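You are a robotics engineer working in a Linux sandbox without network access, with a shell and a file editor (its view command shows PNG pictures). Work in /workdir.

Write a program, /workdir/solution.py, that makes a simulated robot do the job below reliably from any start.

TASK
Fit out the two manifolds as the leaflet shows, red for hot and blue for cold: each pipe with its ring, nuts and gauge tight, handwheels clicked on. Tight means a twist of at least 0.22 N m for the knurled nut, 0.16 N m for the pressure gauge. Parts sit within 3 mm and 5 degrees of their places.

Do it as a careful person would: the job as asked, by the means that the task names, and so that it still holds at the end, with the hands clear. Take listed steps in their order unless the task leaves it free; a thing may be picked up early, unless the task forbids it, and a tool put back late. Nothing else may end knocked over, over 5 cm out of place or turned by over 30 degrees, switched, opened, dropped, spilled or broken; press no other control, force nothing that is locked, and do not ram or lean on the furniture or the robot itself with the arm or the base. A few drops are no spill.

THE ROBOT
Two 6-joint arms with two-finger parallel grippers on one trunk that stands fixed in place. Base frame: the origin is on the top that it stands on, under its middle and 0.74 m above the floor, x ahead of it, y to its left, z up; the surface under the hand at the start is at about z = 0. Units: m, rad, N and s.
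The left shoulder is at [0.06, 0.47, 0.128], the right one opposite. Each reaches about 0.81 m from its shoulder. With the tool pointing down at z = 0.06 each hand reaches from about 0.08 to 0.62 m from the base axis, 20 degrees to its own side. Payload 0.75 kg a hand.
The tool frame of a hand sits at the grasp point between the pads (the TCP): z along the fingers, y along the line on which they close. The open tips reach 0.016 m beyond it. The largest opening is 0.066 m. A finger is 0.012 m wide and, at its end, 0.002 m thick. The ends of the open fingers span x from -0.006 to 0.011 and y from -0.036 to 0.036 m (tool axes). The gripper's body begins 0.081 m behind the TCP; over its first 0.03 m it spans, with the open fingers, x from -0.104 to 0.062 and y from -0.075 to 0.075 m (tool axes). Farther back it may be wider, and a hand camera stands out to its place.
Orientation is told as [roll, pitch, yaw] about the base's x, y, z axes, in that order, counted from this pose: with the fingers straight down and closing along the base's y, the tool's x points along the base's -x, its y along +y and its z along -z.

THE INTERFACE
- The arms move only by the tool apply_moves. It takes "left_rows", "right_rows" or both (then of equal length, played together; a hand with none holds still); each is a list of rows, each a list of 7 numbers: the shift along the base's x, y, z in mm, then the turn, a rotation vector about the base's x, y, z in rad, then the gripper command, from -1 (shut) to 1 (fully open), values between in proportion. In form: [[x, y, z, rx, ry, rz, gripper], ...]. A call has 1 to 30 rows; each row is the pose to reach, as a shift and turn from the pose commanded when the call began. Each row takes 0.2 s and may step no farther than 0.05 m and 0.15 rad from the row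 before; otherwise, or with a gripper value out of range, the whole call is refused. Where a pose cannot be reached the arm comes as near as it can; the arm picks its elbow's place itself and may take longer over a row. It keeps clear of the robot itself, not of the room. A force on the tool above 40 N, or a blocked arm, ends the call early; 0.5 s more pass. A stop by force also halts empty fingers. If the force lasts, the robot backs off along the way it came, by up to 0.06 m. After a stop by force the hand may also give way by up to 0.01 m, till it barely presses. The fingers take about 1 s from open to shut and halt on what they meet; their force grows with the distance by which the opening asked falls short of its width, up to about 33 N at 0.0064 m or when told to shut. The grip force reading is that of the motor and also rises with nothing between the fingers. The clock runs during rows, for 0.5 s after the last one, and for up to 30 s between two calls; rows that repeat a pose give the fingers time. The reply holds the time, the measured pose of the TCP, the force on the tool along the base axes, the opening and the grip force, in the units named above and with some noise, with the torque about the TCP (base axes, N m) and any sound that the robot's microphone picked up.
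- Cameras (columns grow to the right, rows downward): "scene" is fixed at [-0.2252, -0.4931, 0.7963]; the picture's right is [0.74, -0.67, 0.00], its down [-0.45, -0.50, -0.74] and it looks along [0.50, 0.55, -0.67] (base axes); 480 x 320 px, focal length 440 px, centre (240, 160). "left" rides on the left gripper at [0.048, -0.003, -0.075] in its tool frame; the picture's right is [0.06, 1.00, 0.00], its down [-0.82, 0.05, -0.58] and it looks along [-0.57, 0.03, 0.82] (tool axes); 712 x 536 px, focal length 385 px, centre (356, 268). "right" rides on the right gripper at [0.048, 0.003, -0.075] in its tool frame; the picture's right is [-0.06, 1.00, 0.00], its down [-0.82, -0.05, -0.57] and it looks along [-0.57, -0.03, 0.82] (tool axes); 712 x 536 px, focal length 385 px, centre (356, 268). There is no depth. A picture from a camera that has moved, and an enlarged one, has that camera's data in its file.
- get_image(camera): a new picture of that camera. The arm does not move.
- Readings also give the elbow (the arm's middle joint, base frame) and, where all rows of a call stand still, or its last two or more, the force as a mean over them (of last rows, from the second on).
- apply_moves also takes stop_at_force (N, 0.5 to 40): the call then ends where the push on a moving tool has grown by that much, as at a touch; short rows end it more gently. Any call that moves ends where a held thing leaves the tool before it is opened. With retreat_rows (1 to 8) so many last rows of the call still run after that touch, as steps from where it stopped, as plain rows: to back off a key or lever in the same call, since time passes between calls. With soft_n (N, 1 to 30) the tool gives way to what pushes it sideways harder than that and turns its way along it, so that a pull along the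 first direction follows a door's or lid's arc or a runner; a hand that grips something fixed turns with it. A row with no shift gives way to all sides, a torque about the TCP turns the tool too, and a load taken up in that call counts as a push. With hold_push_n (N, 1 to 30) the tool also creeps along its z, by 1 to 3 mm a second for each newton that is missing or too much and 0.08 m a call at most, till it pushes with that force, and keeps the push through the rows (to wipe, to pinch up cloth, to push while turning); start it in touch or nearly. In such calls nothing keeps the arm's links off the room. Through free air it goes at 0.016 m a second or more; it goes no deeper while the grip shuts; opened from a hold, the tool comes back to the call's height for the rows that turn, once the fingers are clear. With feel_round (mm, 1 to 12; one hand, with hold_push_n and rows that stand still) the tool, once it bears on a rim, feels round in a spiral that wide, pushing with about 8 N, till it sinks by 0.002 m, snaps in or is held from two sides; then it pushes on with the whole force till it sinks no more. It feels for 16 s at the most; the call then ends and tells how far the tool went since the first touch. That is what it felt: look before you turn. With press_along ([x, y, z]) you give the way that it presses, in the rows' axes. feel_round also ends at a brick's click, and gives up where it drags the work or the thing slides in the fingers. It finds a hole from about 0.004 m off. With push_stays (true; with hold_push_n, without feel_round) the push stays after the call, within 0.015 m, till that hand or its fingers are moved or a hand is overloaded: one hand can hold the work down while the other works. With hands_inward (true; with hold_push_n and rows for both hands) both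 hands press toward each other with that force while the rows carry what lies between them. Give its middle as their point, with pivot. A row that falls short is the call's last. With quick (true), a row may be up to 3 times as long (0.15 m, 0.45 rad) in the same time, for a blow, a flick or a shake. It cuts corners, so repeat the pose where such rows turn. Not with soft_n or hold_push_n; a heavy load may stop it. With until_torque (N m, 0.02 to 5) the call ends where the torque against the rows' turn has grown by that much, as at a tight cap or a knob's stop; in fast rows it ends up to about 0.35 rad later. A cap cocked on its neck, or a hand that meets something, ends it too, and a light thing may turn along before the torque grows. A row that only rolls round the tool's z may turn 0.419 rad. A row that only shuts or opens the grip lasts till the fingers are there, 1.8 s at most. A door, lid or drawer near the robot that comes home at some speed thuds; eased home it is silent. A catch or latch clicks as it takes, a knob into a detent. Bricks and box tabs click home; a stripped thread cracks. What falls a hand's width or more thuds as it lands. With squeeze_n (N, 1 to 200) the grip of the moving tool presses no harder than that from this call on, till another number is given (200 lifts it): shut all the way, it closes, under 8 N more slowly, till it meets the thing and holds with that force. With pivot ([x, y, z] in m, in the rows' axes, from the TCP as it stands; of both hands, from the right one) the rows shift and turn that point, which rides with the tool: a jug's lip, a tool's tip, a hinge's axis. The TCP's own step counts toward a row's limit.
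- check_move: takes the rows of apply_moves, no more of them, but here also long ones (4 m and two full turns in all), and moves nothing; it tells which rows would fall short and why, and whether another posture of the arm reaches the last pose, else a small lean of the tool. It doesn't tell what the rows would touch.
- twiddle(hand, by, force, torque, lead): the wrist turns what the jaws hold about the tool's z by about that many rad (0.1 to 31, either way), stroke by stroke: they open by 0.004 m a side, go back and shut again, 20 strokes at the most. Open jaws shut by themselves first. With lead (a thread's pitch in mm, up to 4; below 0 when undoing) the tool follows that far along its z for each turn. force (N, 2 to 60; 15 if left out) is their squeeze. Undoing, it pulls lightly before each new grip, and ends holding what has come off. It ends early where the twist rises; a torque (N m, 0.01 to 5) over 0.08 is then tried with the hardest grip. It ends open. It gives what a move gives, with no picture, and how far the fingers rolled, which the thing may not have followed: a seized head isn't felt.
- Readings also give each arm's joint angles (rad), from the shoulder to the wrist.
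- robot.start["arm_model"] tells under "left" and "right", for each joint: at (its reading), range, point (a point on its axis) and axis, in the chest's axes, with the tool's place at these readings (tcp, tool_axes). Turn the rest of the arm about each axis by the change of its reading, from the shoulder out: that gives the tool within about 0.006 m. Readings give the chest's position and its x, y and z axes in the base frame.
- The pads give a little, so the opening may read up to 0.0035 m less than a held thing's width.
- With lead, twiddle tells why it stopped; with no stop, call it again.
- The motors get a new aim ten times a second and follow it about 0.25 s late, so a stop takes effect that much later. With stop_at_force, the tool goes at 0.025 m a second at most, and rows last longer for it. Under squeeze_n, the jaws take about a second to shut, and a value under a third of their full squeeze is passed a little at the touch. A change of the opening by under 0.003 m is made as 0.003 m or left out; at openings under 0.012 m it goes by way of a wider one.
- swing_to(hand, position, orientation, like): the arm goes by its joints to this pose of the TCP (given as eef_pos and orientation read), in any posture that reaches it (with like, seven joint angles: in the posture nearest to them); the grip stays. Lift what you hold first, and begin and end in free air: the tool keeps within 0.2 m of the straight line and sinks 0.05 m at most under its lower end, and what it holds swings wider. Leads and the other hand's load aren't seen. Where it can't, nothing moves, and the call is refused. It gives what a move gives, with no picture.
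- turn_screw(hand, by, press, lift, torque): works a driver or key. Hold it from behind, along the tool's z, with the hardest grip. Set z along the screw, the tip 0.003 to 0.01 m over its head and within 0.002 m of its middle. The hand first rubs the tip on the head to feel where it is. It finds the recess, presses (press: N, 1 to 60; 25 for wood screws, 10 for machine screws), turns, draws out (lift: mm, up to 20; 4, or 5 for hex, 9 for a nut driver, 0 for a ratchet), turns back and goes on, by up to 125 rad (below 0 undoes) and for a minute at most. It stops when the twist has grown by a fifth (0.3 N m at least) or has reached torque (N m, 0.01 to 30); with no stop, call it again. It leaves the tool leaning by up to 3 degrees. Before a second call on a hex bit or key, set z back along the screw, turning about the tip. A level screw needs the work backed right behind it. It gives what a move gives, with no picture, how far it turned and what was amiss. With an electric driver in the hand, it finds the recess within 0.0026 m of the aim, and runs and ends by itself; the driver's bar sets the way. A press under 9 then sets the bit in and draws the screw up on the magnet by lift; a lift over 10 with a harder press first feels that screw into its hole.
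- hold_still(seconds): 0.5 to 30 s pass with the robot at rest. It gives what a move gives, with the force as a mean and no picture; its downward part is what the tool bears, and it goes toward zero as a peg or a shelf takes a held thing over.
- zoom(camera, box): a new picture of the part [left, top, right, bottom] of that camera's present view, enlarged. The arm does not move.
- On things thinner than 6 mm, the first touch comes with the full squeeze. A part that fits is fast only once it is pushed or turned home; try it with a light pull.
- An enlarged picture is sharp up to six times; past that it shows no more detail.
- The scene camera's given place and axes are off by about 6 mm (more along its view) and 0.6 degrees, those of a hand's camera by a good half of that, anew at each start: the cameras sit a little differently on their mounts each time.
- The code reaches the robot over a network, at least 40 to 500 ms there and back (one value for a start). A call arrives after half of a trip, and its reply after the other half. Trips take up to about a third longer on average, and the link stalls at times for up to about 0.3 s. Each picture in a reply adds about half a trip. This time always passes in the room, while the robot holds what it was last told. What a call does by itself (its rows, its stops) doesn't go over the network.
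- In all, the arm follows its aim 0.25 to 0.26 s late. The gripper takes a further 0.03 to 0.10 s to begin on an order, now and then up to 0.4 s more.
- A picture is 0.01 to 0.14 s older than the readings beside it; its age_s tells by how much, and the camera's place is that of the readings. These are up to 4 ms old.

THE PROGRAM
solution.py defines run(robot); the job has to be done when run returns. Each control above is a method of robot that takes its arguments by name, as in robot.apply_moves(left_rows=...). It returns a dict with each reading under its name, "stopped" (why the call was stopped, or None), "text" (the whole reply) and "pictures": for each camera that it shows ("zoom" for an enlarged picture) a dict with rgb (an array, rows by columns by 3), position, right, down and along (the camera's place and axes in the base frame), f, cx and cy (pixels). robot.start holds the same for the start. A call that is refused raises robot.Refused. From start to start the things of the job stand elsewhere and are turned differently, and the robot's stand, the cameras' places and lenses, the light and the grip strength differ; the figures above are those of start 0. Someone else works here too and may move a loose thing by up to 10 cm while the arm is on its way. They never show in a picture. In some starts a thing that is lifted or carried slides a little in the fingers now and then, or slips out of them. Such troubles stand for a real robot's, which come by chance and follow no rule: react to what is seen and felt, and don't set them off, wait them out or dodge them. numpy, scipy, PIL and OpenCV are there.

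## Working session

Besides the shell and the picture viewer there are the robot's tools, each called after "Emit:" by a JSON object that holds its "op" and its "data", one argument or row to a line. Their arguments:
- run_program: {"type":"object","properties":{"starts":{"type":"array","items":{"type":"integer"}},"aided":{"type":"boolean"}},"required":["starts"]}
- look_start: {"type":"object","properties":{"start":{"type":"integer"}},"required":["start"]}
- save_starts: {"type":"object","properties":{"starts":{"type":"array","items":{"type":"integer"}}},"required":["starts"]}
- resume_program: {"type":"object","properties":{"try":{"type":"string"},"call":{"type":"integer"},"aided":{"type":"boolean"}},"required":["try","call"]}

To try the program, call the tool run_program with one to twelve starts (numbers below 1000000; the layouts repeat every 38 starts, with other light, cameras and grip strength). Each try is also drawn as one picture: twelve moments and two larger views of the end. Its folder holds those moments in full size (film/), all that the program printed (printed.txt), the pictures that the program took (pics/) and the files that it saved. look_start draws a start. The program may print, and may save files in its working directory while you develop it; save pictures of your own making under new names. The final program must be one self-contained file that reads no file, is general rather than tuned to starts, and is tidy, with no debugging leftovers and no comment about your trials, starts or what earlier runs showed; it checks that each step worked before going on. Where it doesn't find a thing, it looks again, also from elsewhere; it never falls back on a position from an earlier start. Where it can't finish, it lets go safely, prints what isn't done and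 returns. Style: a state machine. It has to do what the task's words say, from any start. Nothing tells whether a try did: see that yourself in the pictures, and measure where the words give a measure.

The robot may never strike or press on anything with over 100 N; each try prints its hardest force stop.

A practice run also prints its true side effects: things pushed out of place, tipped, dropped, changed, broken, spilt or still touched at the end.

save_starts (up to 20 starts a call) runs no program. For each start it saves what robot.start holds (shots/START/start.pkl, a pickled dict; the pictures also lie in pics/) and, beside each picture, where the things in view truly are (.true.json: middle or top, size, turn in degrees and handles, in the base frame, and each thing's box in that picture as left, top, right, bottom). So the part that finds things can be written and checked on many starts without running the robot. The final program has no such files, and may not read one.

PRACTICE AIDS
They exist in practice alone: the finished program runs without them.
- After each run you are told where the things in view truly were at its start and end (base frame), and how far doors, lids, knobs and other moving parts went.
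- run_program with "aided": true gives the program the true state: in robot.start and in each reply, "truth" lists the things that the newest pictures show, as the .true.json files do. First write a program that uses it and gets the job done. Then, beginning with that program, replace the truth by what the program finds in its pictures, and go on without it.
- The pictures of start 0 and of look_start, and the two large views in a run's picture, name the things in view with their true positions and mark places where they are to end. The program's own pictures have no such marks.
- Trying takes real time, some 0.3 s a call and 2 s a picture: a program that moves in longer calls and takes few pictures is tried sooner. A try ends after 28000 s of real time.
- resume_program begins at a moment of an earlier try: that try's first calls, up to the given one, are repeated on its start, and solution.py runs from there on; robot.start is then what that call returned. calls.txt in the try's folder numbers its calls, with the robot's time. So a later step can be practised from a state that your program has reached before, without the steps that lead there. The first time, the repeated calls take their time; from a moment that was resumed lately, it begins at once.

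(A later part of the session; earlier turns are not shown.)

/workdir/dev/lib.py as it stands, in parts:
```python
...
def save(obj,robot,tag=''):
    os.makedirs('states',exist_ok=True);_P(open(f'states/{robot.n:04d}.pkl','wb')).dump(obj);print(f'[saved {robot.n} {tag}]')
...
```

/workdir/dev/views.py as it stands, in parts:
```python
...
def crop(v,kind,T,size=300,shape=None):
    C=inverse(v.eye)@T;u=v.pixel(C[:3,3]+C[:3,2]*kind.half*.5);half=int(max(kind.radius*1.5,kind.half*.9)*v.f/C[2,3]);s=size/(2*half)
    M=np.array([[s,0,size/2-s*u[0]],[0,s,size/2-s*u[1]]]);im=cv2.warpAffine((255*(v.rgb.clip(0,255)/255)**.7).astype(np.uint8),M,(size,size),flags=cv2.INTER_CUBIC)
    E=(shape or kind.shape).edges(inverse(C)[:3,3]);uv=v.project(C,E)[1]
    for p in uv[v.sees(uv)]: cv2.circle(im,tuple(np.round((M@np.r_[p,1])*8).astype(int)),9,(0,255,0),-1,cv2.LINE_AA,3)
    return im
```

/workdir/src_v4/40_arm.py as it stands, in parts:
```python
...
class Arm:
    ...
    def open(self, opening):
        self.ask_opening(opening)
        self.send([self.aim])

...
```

View /workdir/runs/032_start39/film.png

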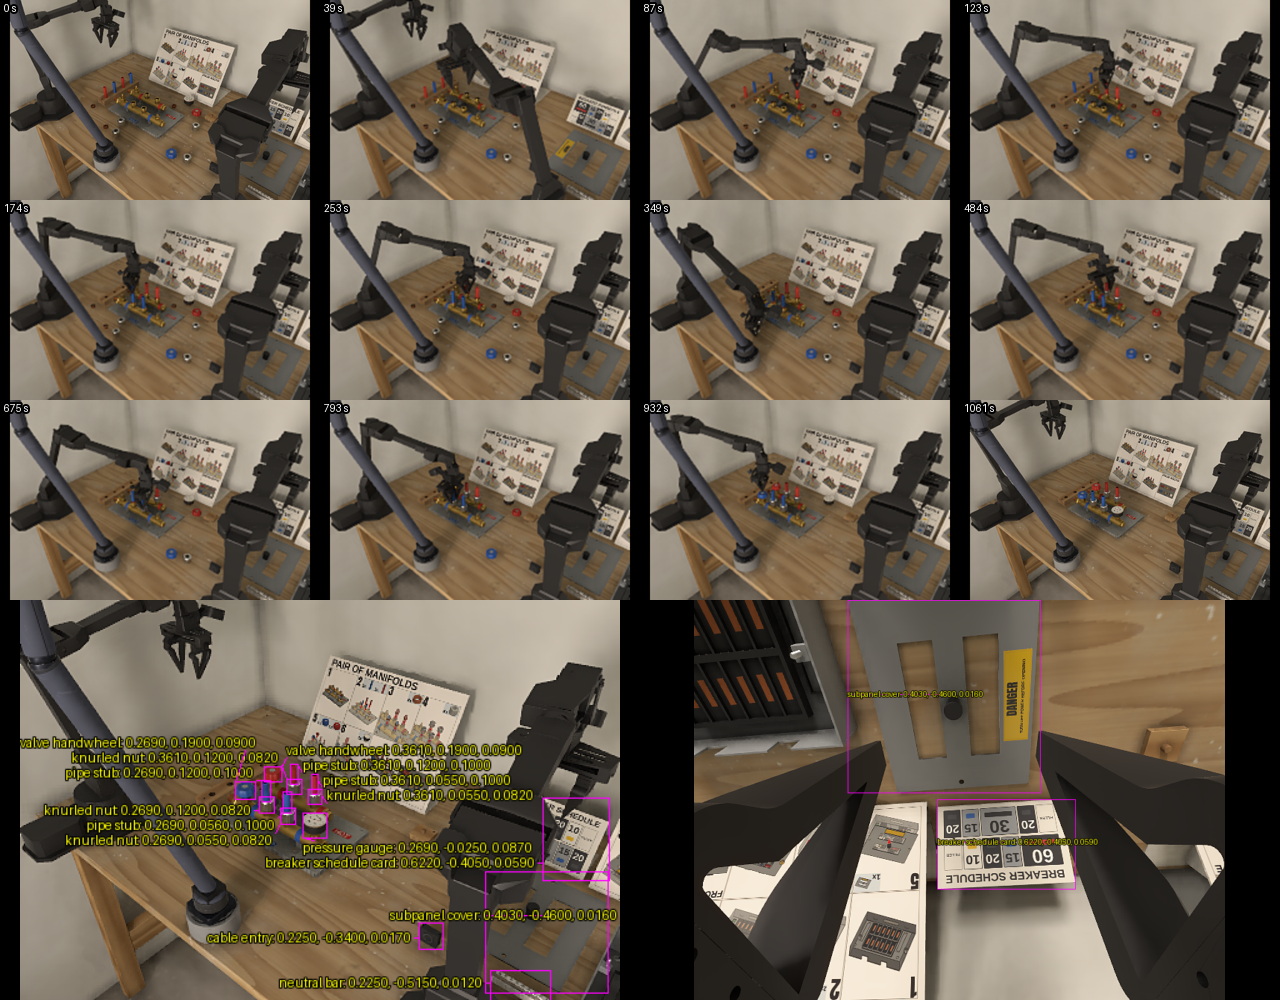

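```bash
cd /workdir; ls runs/032_start39/film runs/032_start39/pics | head -30; python - <<'P'
from PIL import Image
import glob
for f in sorted(glob.glob('runs/032_start39/film/*'))[-4:]: print(f, Image.open(f).size if f.endswith('png') else '')
P
cat src/10_geometry.py src/20_vision.py
```

```text
runs/032_start39/film:
00_0s.png
01_39s.png
02_87s.png
03_123s.png
04_174s.png
05_253s.png
06_349s.png
07_484s.png
08_675s.png
09_793s.png
10_932s.png
11_1061s.png

runs/032_start39/pics:
000_left.json
000_left.png
000_right.json
000_right.png
000_scene.json
000_scene.png
006_left.json
006_left.png
009_left.json
009_left.png
011_left.json
011_left.png
014_left.json
014_left.png
016_left.json
runs/032_start39/film/08_675s.png (640, 400)
runs/032_start39/film/09_793s.png (640, 400)
runs/032_start39/film/10_932s.png (640, 400)
runs/032_start39/film/11_1061s.png (640, 400)
"""Fits out the two manifolds: pipes, rings, nuts, handwheels and last the gauge.

The hand cameras find the manifold plate, which also serves to calibrate the arms, and then the loose parts.
A state machine brings each part to its seat and checks it there. Lengths are in m, angles in rad, forces in N.
"""
import functools
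import itertools

import cv2
import numpy as np
from scipy.spatial.transform import Rotation

MM = 0.001
X, Y, Z = np.eye(3)
DOWN = np.diag([-1.0, 1.0, -1.0])
SPINS = np.arange(0, 2 * np.pi, np.pi / 12)
CIRCLE = np.outer(np.cos(SPINS), X) + np.outer(np.sin(SPINS), Y)


# ---------------------------------------------------------------- geometry

def norm(v):
    return np.linalg.norm(v, axis=-1)


def unit(v):
    return v / (norm(v)[..., None] + 1e-12)


def wrap(angle):
    return (angle + np.pi) % (2 * np.pi) - np.pi


def about_z(angle):
    c, s = np.cos(angle), np.sin(angle)
    return np.array([[c, -s, 0], [s, c, 0], [0, 0, 1]])


def about_y(angle):
    c, s = np.cos(angle), np.sin(angle)
    return np.array([[c, 0, s], [0, 1, 0], [-s, 0, c]])


def turn(vector):
    return Rotation.from_rotvec(vector).as_matrix()


def rotvec(matrix):
    return Rotation.from_matrix(matrix).as_rotvec()


def pose(axes=np.eye(3), at=(0, 0, 0)):
    T = np.eye(4)
    T[:3, :3], T[:3, 3] = axes, at
    return T


def inverse(T):
    return pose(T[:3, :3].T, -T[:3, :3].T @ T[:3, 3])


def carry(T, points):
    return np.asarray(points) @ T[:3, :3].T + T[:3, 3]


def shifted(T, by):
    return pose(T[:3, :3], T[:3, 3] + by)


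def nudge(step):
    """The pose that a shift and a rotation vector, six numbers in all, stand for."""
    return pose(turn(step[3:]), step[:3])


def gap(A, B):
    """The nudge that leads from pose A to pose B, in A's axes."""
    T = inverse(A) @ B
    return np.r_[T[:3, 3], rotvec(T[:3, :3])]


def lever(T):
    """Turns a nudge of a frame that lies at T into the same motion, told as a nudge of the outer frame."""
    R = T[:3, :3]
    return np.block([[R, np.cross(T[:3, 3], R.T).T], [np.zeros((3, 3)), R]])


def lean(axis):
    return np.arccos(np.clip(axis[2], -1, 1))


def align(a, b):
    """The smallest rotation that takes direction a to direction b."""
    axis = np.cross(a, b) + 1e-9 * np.cross(a, (0.3, 0.5, 0.8))
    return turn(unit(axis * 1e6) * np.arccos(np.clip(a @ b, -1, 1)))


def grid(*ranges):
    return np.stack(np.meshgrid(*ranges, indexing='ij'), -1).reshape(-1, len(ranges))


# ---------------------------------------------------------------- shapes and pictures

BLUE, RED, GOLD, LIGHT, DARK, GREY, COPPER, ANY = range(8)
ROUGH = 8  # added to an edge's colour: good for finding a thing, but not for measuring where it is


def hues(rgb):
    """How much there is of each of the colours BLUE to COPPER, nearly whatever the light's strength."""
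    r, g, b = np.moveaxis(rgb, -1, 0)
    total = r + g + b + 25
    light = 0.3 * np.log(total)
    blue, red = (b - r) / total, (r - g) / total
    return np.stack([blue, red, 1.5 * (g - b) / total, light, -light, -1.5 * abs(blue), 1.5 * red])


def label(rgb):
    """For each pixel, a bit for each colour that it clearly has."""
    blue, red, gold, light, _, grey, _ = hues(cv2.GaussianBlur(rgb, (0, 0), 0.7))
    light = np.exp((light - np.median(light[:180:4, ::4])) / 0.3)
    plain = grey > -0.08
    marks = [blue > 0.1, (red > 0.25) & (gold < 0.11), (gold > 0.19) & (red < 0.13), plain & (light > 0.95),
             light < 0.5 + 0.3 * plain, plain & (light > 0.4), (red > 0.115) & (gold > 0.07) & (gold > 0.3 * red)]
    return sum(mark.astype(np.uint8) << bit for bit, mark in enumerate(marks))


def hidden(points, eye, rods, slack=0.4 * MM):
    """Which of the points the solid rods (end, end, radius) hide from the eye."""
    covered = np.zeros(len(points), bool)
    rays = eye - points
    for a, b, radius in rods:
        length = norm(b - a)
        axis = (b - a) / length
        height, climb = (points - a) @ axis, rays @ axis + 1e-12
        off, drift = points - a - height[:, None] * axis, rays - climb[:, None] * axis
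        enter, leave = (slack - height) / climb, (length - slack - height) / climb
        first, last = np.maximum(np.minimum(enter, leave), 0), np.minimum(np.maximum(enter, leave), 1)
        nearest = np.clip(-(off * drift).sum(1) / ((drift * drift).sum(1) + 1e-12), first, last)
        covered |= (first < last) & (norm(off + nearest[:, None] * drift) < radius - slack)
    return covered


class Shape:
    """A thing's edges, as rows: place, tangent, the way to the side with less of a colour, and that colour.

    'blur' is how far to each side of an edge the colours are sure to be those of the thing and of its background.
    'spins' are the turns about z from which to try a fit.
    """

    def __init__(self, blur=0.8 * MM):
        self.blur, self.spins = blur, (0,)
        self.fixed, self.sides, self.rims, self.rods = np.zeros((0, 10)), [], [], []

    @staticmethod
    def rows(places, tangents, outward, colour):
        return np.c_[places, np.broadcast_to(tangents, places.shape), np.broadcast_to(outward, places.shape),
                     np.full(len(places), colour)]

    def line(self, a, b, outward, colour, count):
        places = np.linspace(a, b, 2 * count + 1)[1::2]
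        self.fixed = np.r_[self.fixed, self.rows(places, unit(np.subtract(b, a)), outward, colour)]

    def circle(self, centre, axis, radius, colour, count, outward=(1, 0)):
        """The outward direction is given as its parts along the radius and along the axis."""
        angles = (np.arange(count) + 0.5) * 2 * np.pi / count
        radial = np.c_[np.cos(angles), np.sin(angles), 0 * angles] @ align(Z, axis).T
        self.fixed = np.r_[self.fixed, self.rows(centre + radius * radial, np.cross(axis, radial),
                                                 outward[0] * radial + outward[1] * axis, colour)]

    def panel(self, x0, x1, y0, y1, z, colour, spacing):
        corners = np.array([(x0, y0, z), (x1, y0, z), (x1, y1, z), (x0, y1, z)])
        for a, b in zip(corners, np.roll(corners, -1, 0)):
            self.line(a, b, np.cross(unit(b - a), Z), colour, int(norm(b - a) / spacing))

    def flanks(self, a, b, radius, colour, count):
        self.sides.append((np.array(a, float), np.array(b, float), radius, colour, count))

    def outline(self, low, high, radius, colour, count, bore=False, ripple=0.0):
        """What stands out against the background of a cylinder along z, or of a bore; 'ripple' gives it eight lobes."""
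        angles = (np.arange(count)[:, None] + 0.5) * 2 * np.pi / count
        radial = np.cos(angles) * X + np.sin(angles) * Y
        places = radial * (radius + ripple * np.cos(8 * angles))
        walls = unit(radial + np.cross(Z, radial) * np.sin(8 * angles) * 8 * ripple / radius)
        for z, other in ((low, high), (high, low)):
            self.rims.append((places + z * Z, -walls if bore else walls, other - z, colour, bore))
        if ripple:
            self.spins = (-np.pi / 12, 0, np.pi / 12)
        elif not bore:
            self.flanks(low * Z, high * Z, radius, colour, int(count * (high - low) / (2 * np.pi * radius)) + 1)

    def rod(self, a, b, radius):
        self.rods.append((np.array(a, float), np.array(b, float), radius))

    def edges(self, eye, rods=()):
        """The edge points that show from the eye."""
        found = [self.fixed]
        for a, b, radius, colour, count in self.sides:
            axis = unit(b - a)
            toward = eye - a - axis * ((eye - a) @ axis)
            near = min(radius / (norm(toward) + 1e-9), 1)
            for side in (1, -1):
                out = near * unit(toward) + side * np.sqrt(1 - near * near) * np.cross(axis, unit(toward))
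                found.append(self.rows(np.linspace(a, b, 2 * count + 1)[1::2] + radius * out, axis, out, colour))
        for places, walls, depth, colour, bore in self.rims:
            face, rays = -np.sign(depth) * Z, eye - places
            shown = (rays @ face > 0) != ((rays * walls).sum(1) > 0)
            if bore and rays[0] @ face < 0:
                shown &= norm((places + rays * depth / rays[:, 2:])[:, :2]) < norm(places[0, :2])
            found.append(self.rows(places, np.cross(Z, walls), walls + face, colour)[shown])
        found = np.vstack(found)
        return found[~hidden(found[:, :3], eye, self.rods + list(rods))]


def moved_rods(T, rods):
    return [(carry(T, a), carry(T, b), radius) for a, b, radius in rods]


class Fit:
    """A shape's pose in the camera, what the picture tells of it, and the share of its edges that were found."""

    def __init__(self, T, certainty, found, expected):
        self.T, self.certainty, self.found, self.share = T, certainty, found, found / max(expected, 1)


class View:
    """One picture. 'free' marks the pixels that the fingers leave open."""

    def __init__(self, picture, balance=1.0):
        self.raw, self.balance = np.asarray(picture['rgb'], np.uint8), np.float32(balance)
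        self.labels = label(self.rgb)
        self.f, self.centre = picture['f'], np.array([picture['cx'], picture['cy']]) - 0.5
        axes = np.array([picture['right'], picture['down'], picture['along']]).T
        self.given = pose(Rotation.from_matrix(axes).as_matrix(), picture['position'])
        self.free = np.ones(self.raw.shape[:2], np.uint8)

    @property
    def rgb(self):
        return self.raw * self.balance

    def pixel(self, points):
        return points[..., :2] / np.maximum(points[..., 2:], 1e-3) * self.f + self.centre

    def ray(self, pixels):
        return np.concatenate([(pixels - self.centre) / self.f, np.ones(np.shape(pixels)[:-1] + (1,))], -1)

    @staticmethod
    def sample(image, pixels):
        """The image's values at the nearest pixels; zero outside it."""
        u, v = np.moveaxis(np.round(np.clip(pixels, -9, 9999)).astype(int), -1, 0)
        height, width = image.shape[:2]
        inside = (u > 2) & (u < width - 3) & (v > 2) & (v < height - 3)
        values = image[v.clip(0, height - 1), u.clip(0, width - 1)]
        return values * (inside if image.ndim == 2 else inside[..., None])

    def sees(self, pixels):
        return self.sample(self.free, pixels) > 0

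    def project(self, T, edges):
        """Camera points, pixels and outward normals in the picture of edges whose frame lies at T."""
        points = carry(T, edges[:, :3])
        pixels = self.pixel(points)
        along, out = (self.pixel(points + 1e-4 * edges[:, k:k + 3] @ T[:3, :3].T) - pixels for k in (3, 6))
        normals = unit(np.c_[along[:, 1], -along[:, 0]])
        return points, pixels, normals * np.where((normals * out).sum(1) < 0, -1, 1)[:, None]

    def probe(self, pixels, normals, colours, reach):
        """For each pixel, the offset along its normal of the best edge of its colour, and that edge's strength."""
        steps = np.arange(-np.ceil(reach) - 3, reach + 3.01, 0.5)
        places = pixels[:, None] + steps[:, None] * normals[:, None]
        aside = np.c_[-normals[:, 1], normals[:, 0]][:, None]
        lanes = np.vstack([places + k * aside for k in (-1.2, 0, 1.2)]).astype(np.float32)
        strips = cv2.remap(self.rgb, lanes, None, cv2.INTER_LINEAR, borderMode=cv2.BORDER_REPLICATE)
        strips = strips.reshape(3, len(pixels), -1, 3).mean(0)
        levels = hues(strips)
        drops = levels[..., 3:-7] - levels[..., 7:-3]
        drops = np.concatenate([drops, np.sqrt((drops[:4] ** 2).sum(0))[None]])
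        rows = np.arange(len(pixels))
        drop = drops[colours.astype(int), rows]
        peaks = np.zeros_like(drop)
        peaks[:, 1:-1] = drop[:, 1:-1] * ((drop[:, 1:-1] >= drop[:, :-2]) & (drop[:, 1:-1] > drop[:, 2:]))
        best = np.argmax(np.minimum(peaks, 0.1 + 0.3 * peaks) * np.exp(-(steps[5:-5] / reach) ** 2), 1)
        window = strips[rows[:, None], best[:, None] + np.arange(11)]
        before = window[:, :3].mean(1, keepdims=True)
        change = window[:, 8:].mean(1, keepdims=True) - before
        passed = ((window[:, 3:8] - before) * change).sum(-1) / ((change ** 2).sum(-1) + 1e-6)
        return steps[best + 5] + 1.25 - 0.5 * passed.clip(-0.1, 1.1).sum(1), peaks[rows, best]

    def fit(self, shape, T, spread, reaches=(8, 6, 4, 3, 2, 2), rods=(), start=None):
        """Fits a shape that is thought to lie at T in the camera. The columns of 'spread' are its likely nudges."""
        z = np.zeros(spread.shape[1]) if start is None else start
        for reach in reaches:
            now = T @ nudge(spread @ z)
            edges = shape.edges(inverse(now)[:3, 3], rods)
            edges = edges[edges[:, 9] < ROUGH]
            points, pixels, normals = self.project(now, edges)
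            seen = self.sees(pixels) & (points[:, 2] > 0.02)
            if seen.sum() < 6:
                return Fit(T, np.zeros((6, 6)), 0, 0)
            edges, points, normals = edges[seen], points[seen], normals[seen]
            offsets, strengths = self.probe(pixels[seen], normals, edges[:, 9], reach)
            weights = np.clip(strengths / 0.06 - 0.4, 0, 1) / (1 + (offsets / (0.3 * reach)) ** 2)
            slopes = np.c_[normals, -(normals * points[:, :2]).sum(1) / points[:, 2]] * self.f / points[:, 2:]
            slopes = slopes @ now[:3, :3]
            J = np.c_[slopes, np.cross(edges[:, :3], slopes)]
            certainty = J.T @ (J * weights[:, None])
            z = z + np.linalg.solve(spread.T @ certainty @ spread + np.eye(len(z)),
                                    1.2 * (spread.T @ (J.T @ (weights * offsets)) - z))
        return Fit(T @ nudge(spread @ z), certainty, ((abs(offsets) < 1.2) & (strengths > 0.035)).sum(), len(edges))

    def best_fit(self, shape, T, spread, rods=(), enough=0.75):
        """Fits from T, and from nudges along the spread's first two columns, until enough of the shape is found."""
        best = Fit(T, np.zeros((6, 6)), 0, 0)
        for steps in sorted(grid(*[np.arange(-2, 3) * 0.8] * 2), key=norm)[:21]:
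            for spin in shape.spins:
                spun = pose(about_z(spin))
                fit = self.fit(shape, T @ spun, lever(spun.T) @ spread, rods=moved_rods(spun.T, rods),
                               start=np.r_[steps, np.zeros(spread.shape[1] - 2)])
                best = max(best, fit, key=lambda each: each.share)
            if best.share > enough:
                break
        return best

    def paint(self, colour):
        """A map of the pixels that clearly have that colour."""
        return (self.labels >> colour) & self.free

    def match(self, shape, T, shifts, rods=()):
        """For the shape at T, and so shifted in the camera: how many of its edges show, and part their colour."""
        edges = shape.edges(inverse(T)[:3, 3], rods)
        edges = edges[edges[:, 9] != ANY]
        points, _, normals = self.project(T, edges)
        pixels = self.pixel(points + shifts[:, None])
        step = normals * (1 + shape.blur * self.f / T[2, 3])
        colours = edges[:, 9].astype(int) % ROUGH
        inner, outer = (self.sample(self.labels, pixels + side * step) >> colours for side in (-1, 1))
        shown = self.sees(pixels)
        return shown.sum(1), (shown & (inner & ~outer & 1)).sum(1)
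```

```bash
cd /workdir; cat > dev/ends.py <<'P'
"""contact sheet of the last scene frames of a run: python dev/ends.py 032"""
import sys,glob,re
from PIL import Image,ImageDraw
dirs=sorted(glob.glob(f'/workdir/runs/{sys.argv[1]}_start*'),key=lambda d:int(d.split('start')[1]))
W,H=400,300
sheet=Image.new('RGB',(W*4,H*((len(dirs)+3)//4)))
for i,d in enumerate(dirs):
    im=Image.open(sorted(glob.glob(d+'/film/*'))[-1]).convert('RGB')
    im=im.crop((150,100,430,310)).resize((W,H),Image.LANCZOS)
    ImageDraw.Draw(im).text((4,4),d.split('_')[-1],fill=(255,255,0))
    sheet.paste(im,(i%4*W,i//4*H))
sheet.save('/workdir/v/a.png')
P
python dev/ends.py 032; cat runs/032_start*/printed.txt | wc -c; cat src/30_fixture.py src/35_parts.py
```

```text
0
# ---------------------------------------------------------------- the plate with its manifolds, in its own frame

PLATE_HALF, PLATE_TOP = (0.095, 0.16), 0.012
TUBE_X, TUBE_Z, TUBE_RADIUS = {BLUE: -0.046, RED: 0.046}, 0.0424, 0.0157
TUBE_END, BANDS = {BLUE: -0.135, RED: -0.07}, {BLUE: (0.066, -0.076), RED: (0.066, -0.058)}
LABELS = {BLUE: (-0.091, -0.075, -0.027, 0.023), RED: (0.0383, 0.0543, -0.142, -0.092)}
PORT_Y, PORT_TOP = (0.03, -0.035), 0.0789
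STEM_Y, STEM_TOP = 0.1, 0.0934
NIPPLE_Y, NIPPLE_TOP = -0.115, 0.0784


def manifold_shape():
    shape = Shape()
    shape.panel(-PLATE_HALF[0], PLATE_HALF[0], -PLATE_HALF[1], PLATE_HALF[1], PLATE_TOP, GREY, 8 * MM)
    for colour, x in TUBE_X.items():
        def on_tube(y, z=TUBE_Z):
            return np.array([x, y, z])

        shape.panel(*LABELS[colour], PLATE_TOP, colour, 4 * MM)
        shape.rod(on_tube(TUBE_END[colour] - 0.012), on_tube(0.125), TUBE_RADIUS)
        shape.rod(on_tube(0.123), on_tube(0.136), 0.021)
        shape.rod(on_tube(0.13), on_tube(0.16), 0.0107)
        shape.flanks(on_tube(0.138), on_tube(0.156), 0.0107, RED, 4)
        stops = (0.127, *BANDS[colour], TUBE_END[colour] - 0.009)
        for high, low in zip(stops, stops[1:]):
            if high - low > 0.03:
                shape.flanks(on_tube(high - 0.009), on_tube(low + 0.009), TUBE_RADIUS, GOLD, int((high - low) / 0.006))
        for y, side in itertools.product(BANDS[colour], (1, -1)):
            shape.circle(on_tube(y + side * 0.00725), Y, 0.0159, colour, 24, (0, side))
        for y in PORT_Y:
            shape.circle(on_tube(y, PORT_TOP), Z, 0.0083, DARK, 24)
            shape.rod(on_tube(y), on_tube(y, PORT_TOP), 0.012)
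        shape.circle(on_tube(STEM_Y, STEM_TOP), Z, 0.0034, ANY, 12)
        shape.rod(on_tube(STEM_Y), on_tube(STEM_Y, 0.074), 0.016)
        shape.rod(on_tube(STEM_Y), on_tube(STEM_Y, STEM_TOP), 0.0045)
    nipple = np.array([TUBE_X[BLUE], NIPPLE_Y, NIPPLE_TOP])
    shape.circle(nipple, Z, 0.0053, ANY, 16)
    shape.rod(nipple - 0.03 * Z, nipple - 0.008 * Z, 0.011)
    shape.rod(nipple - 0.03 * Z, nipple, 0.0055)
    return shape


def manifold_patches():
    """Places on the plate that have a telling colour."""
    patches = {GOLD: np.vstack([grid([x], np.linspace(TUBE_END[colour], 0.125, 9), [TUBE_Z])
                                for colour, x in TUBE_X.items()])}
    for colour, x in TUBE_X.items():
        x0, x1, y0, y1 = LABELS[colour]
        patches[colour] = np.r_[grid([x - 0.006, x + 0.006], BANDS[colour], [TUBE_Z + 0.008]),
                                grid([(x0 + x1) / 2], [y0 + 0.01, y1 - 0.01], [PLATE_TOP])]
    return patches


MANIFOLDS, PATCHES = manifold_shape(), manifold_patches()


class ColourMatch:
    """Rates poses of the plate by how near its coloured patches come to pixels of their colours."""

    def __init__(self, view):
        self.view = view
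        self.distances = {colour: cv2.distanceTransform(1 - view.paint(colour), cv2.DIST_L2, 3)
                          for colour in PATCHES}

    def rate(self, axes, origins, blur):
        total = 0
        for colour, places in PATCHES.items():
            pixels = self.view.pixel(np.einsum('nij,pj->npi', axes, places) + origins[:, None])
            near = 1 / (1 + (self.view.sample(self.distances[colour], pixels) / blur) ** 2)
            total = total + np.where(self.view.sees(pixels), near, 0.3).mean(1) / len(PATCHES)
        return total

    def anywhere(self, table, count=3):
        """The best few poses on the table, whose frame lies at 'table' in the camera."""
        places = grid(np.arange(0.1, 0.7, 0.012), np.arange(-0.7, 0.7, 0.012), [0])
        yaws = np.arange(0, 2 * np.pi, np.pi / 24)
        rates = np.array([self.rate((table[:3, :3] @ about_z(yaw))[None], carry(table, places), 14) for yaw in yaws])
        return [table @ pose(about_z(yaws[k]), places[rates[k].argmax()]) for k in np.argsort(-rates.max(1))[:count]]

    def refine(self, T, spread):
        """Homes in on the best mix of the spread's nudges by drawing ever narrower samples."""
        random = np.random.default_rng(0)
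        mean, cover = np.zeros(6), np.eye(6) * 2
        for blur in np.geomspace(20, 2, 14):
            z = random.multivariate_normal(mean, cover, 600)
            steps = z @ spread.T
            rates = self.rate(T[:3, :3] @ turn(steps[:, 3:]), carry(T, steps[:, :3]), blur) - 0.002 * norm(z) ** 2
            best = z[np.argsort(-rates)[:50]]
            mean, cover = best.mean(0), 0.3 * cover + 0.9 * np.cov(best.T)
        return mean


# ---------------------------------------------------------------- the loose parts, about their middles, z up

def pipe_shape(colour):
    shape = Shape()
    shape.outline(-0.0393, 0.0393, 0.008, colour, 16)
    shape.rod(-0.04 * Z, 0.04 * Z, 0.0076)
    for end in (1, -1):
        shape.circle(0.04 * end * Z, Z, 0.0058, DARK, 20)
    return shape


def ring_shape():
    shape = Shape()
    shape.outline(-0.0045, 0.0045, 0.0112, COPPER, 48)
    shape.outline(-0.004, 0.004, 0.0084, COPPER, 24, bore=True)
    return shape


def nut_shape():
    shape = Shape()
    shape.rod(-0.0125 * Z, 0.0125 * Z, 0.0142)
    shape.rod(-0.0106 * Z, 0.01 * Z, 0.0165)
    shape.circle(0.0125 * Z, Z, 0.01475, GREY + ROUGH, 28)
    shape.circle(0.0125 * Z, Z, 0.0086, GREY + ROUGH, 28, (-1, 0))
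    for z, radius in ((0.0127, 0.00863), (0.0127, 0.01445), (0.01, 0.0165), (-0.0106, 0.0165)):
        shape.circle(z * Z, Z, radius, ANY, 28)
    return shape


def wheel_shape(colour):
    shape = Shape(1.5 * MM)
    shape.rod(-0.0095 * Z, 0.0095 * Z, 0.019)
    shape.outline(-0.0094, 0.0058, 0.02125, colour, 64, ripple=0.00075)
    shape.circle(0.0097 * Z, Z, 0.0071, colour, 32, (-1, 0))
    return shape


def gauge_shape():
    shape = Shape(3.5 * MM)
    shape.rod(-0.001 * Z, 0.019 * Z, 0.0245)
    shape.rod(-0.019 * Z, 0 * Z, 0.011)
    shape.circle(0.0192 * Z, Z, 0.0238, LIGHT + ROUGH, 48)
    shape.circle(0.0205 * Z, Z, 0.02505, ANY, 48)
    shape.circle(0.0204 * Z, Z, 0.0218, ANY, 40)
    shape.circle(-0.0009 * Z, Z, 0.02475, DARK, 32, (1, -1))
    shape.flanks(0 * Z, 0.015 * Z, 0.025, DARK, 4)
    shape.outline(-0.019, -0.003, 0.0115, GOLD, 16)
    shape.circle(-0.0192 * Z, Z, 0.0062, DARK, 12)
    return shape


class Kind:
    """A kind of part. 'face' is how far up its axis its telling colour lies and 'pinch' how far up it is held.

    'width' is the opening that the gripper reads when it holds one. 'rests' are the ways it can lie, as its axis's
    lean and its middle's height; the first is the upright one. A 'two_way' part is the same either end up.
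    'back' is the colour that shows when it has fallen over, if that is another one.
    """

    def __init__(self, name, colour, shape, radius, half, face, pinch, width, rests, two_way=False, back=None):
        self.name, self.colour, self.shape, self.radius, self.half = name, colour, shape, radius, half
        self.face, self.pinch, self.width, self.two_way = face, pinch, width, two_way
        self.back = colour if back is None else back
        self.rests = [(np.radians(angle), height) for angle, height in rests]
        self.opening = min(width + 0.016, FULL_OPENING)


FULL_OPENING = 0.066
NAMES = {RED: 'red', BLUE: 'blue'}
PIPES = {colour: Kind(f'{name} pipe', colour, pipe_shape(colour), 0.008, 0.04, 0.01, 0.014, 0.0144,
                      [(0, 0.044), (90, 0.008)], two_way=True) for colour, name in NAMES.items()}
WHEELS = {colour: Kind(f'{name} handwheel', colour, wheel_shape(colour), 0.022, 0.0095, 0.003, 0.001, 0.041,
                       [(0, 0.0095)]) for colour, name in NAMES.items()}
RING = Kind('ring', COPPER, ring_shape(), 0.0112, 0.0045, 0, 0.002, 0.021, [(0, 0.0045), (90, 0.0112)], two_way=True)
NUT = Kind('nut', GREY, nut_shape(), 0.0165, 0.0125, 0.0125, -0.002, 0.0315, [(0, 0.0125)])
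GAUGE = Kind('gauge', LIGHT, gauge_shape(), 0.025, 0.019, 0.019, 0.005, 0.0485,
             [(0, 0.019), (54, 0.021), (90, 0.025), (180, 0.019)], back=DARK)


class Seat:
    """Where on the plate a part goes.

    The heights are those of the part's foot: where it meets the seat, where it may catch on its way down,
    where it lands and where it is home. 'twist' is the torque to read when a threaded part is tight,
    and 'tips' the fingertips' height while they turn it.
    """

    def __init__(self, kind, manifold, y, meets, catches, lands, home, twist=0.0):
        self.kind, self.manifold, self.place = kind, manifold, (TUBE_X[manifold], y)
        self.meets, self.catches, self.lands, self.home, self.twist = meets, catches, lands, home, twist
        self.on_pipe, self.clicks = kind in (RING, NUT), kind in WHEELS.values()
        self.tips = lands + kind.half + kind.pinch - 0.004
        self.rise, self.aside = meets - lands + 0.015, (kind.radius + 0.016) * self.on_pipe
        self.name = f'{kind.name} on the {"hot" if manifold == RED else "cold"} manifold'


PORTS = list(itertools.product((RED, BLUE), PORT_Y[::-1]))
SEATS = ([Seat(PIPES[colour], colour, y, 0.08, 0.08, 0.06, 0.06) for colour, y in PORTS]
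         + [Seat(RING, colour, y, 0.14, 0.14, 0.08, 0.08) for colour, y in PORTS]
         + [Seat(NUT, colour, y, 0.14, 0.124, 0.075, 0.0697, twist=0.37) for colour, y in PORTS]
         + [Seat(WHEELS[colour], colour, STEM_Y, 0.094, 0.094, 0.081, 0.08) for colour in (RED, BLUE)]
         + [Seat(GAUGE, BLUE, NIPPLE_Y, 0.079, 0.079, 0.073, 0.068, twist=0.29)])
```

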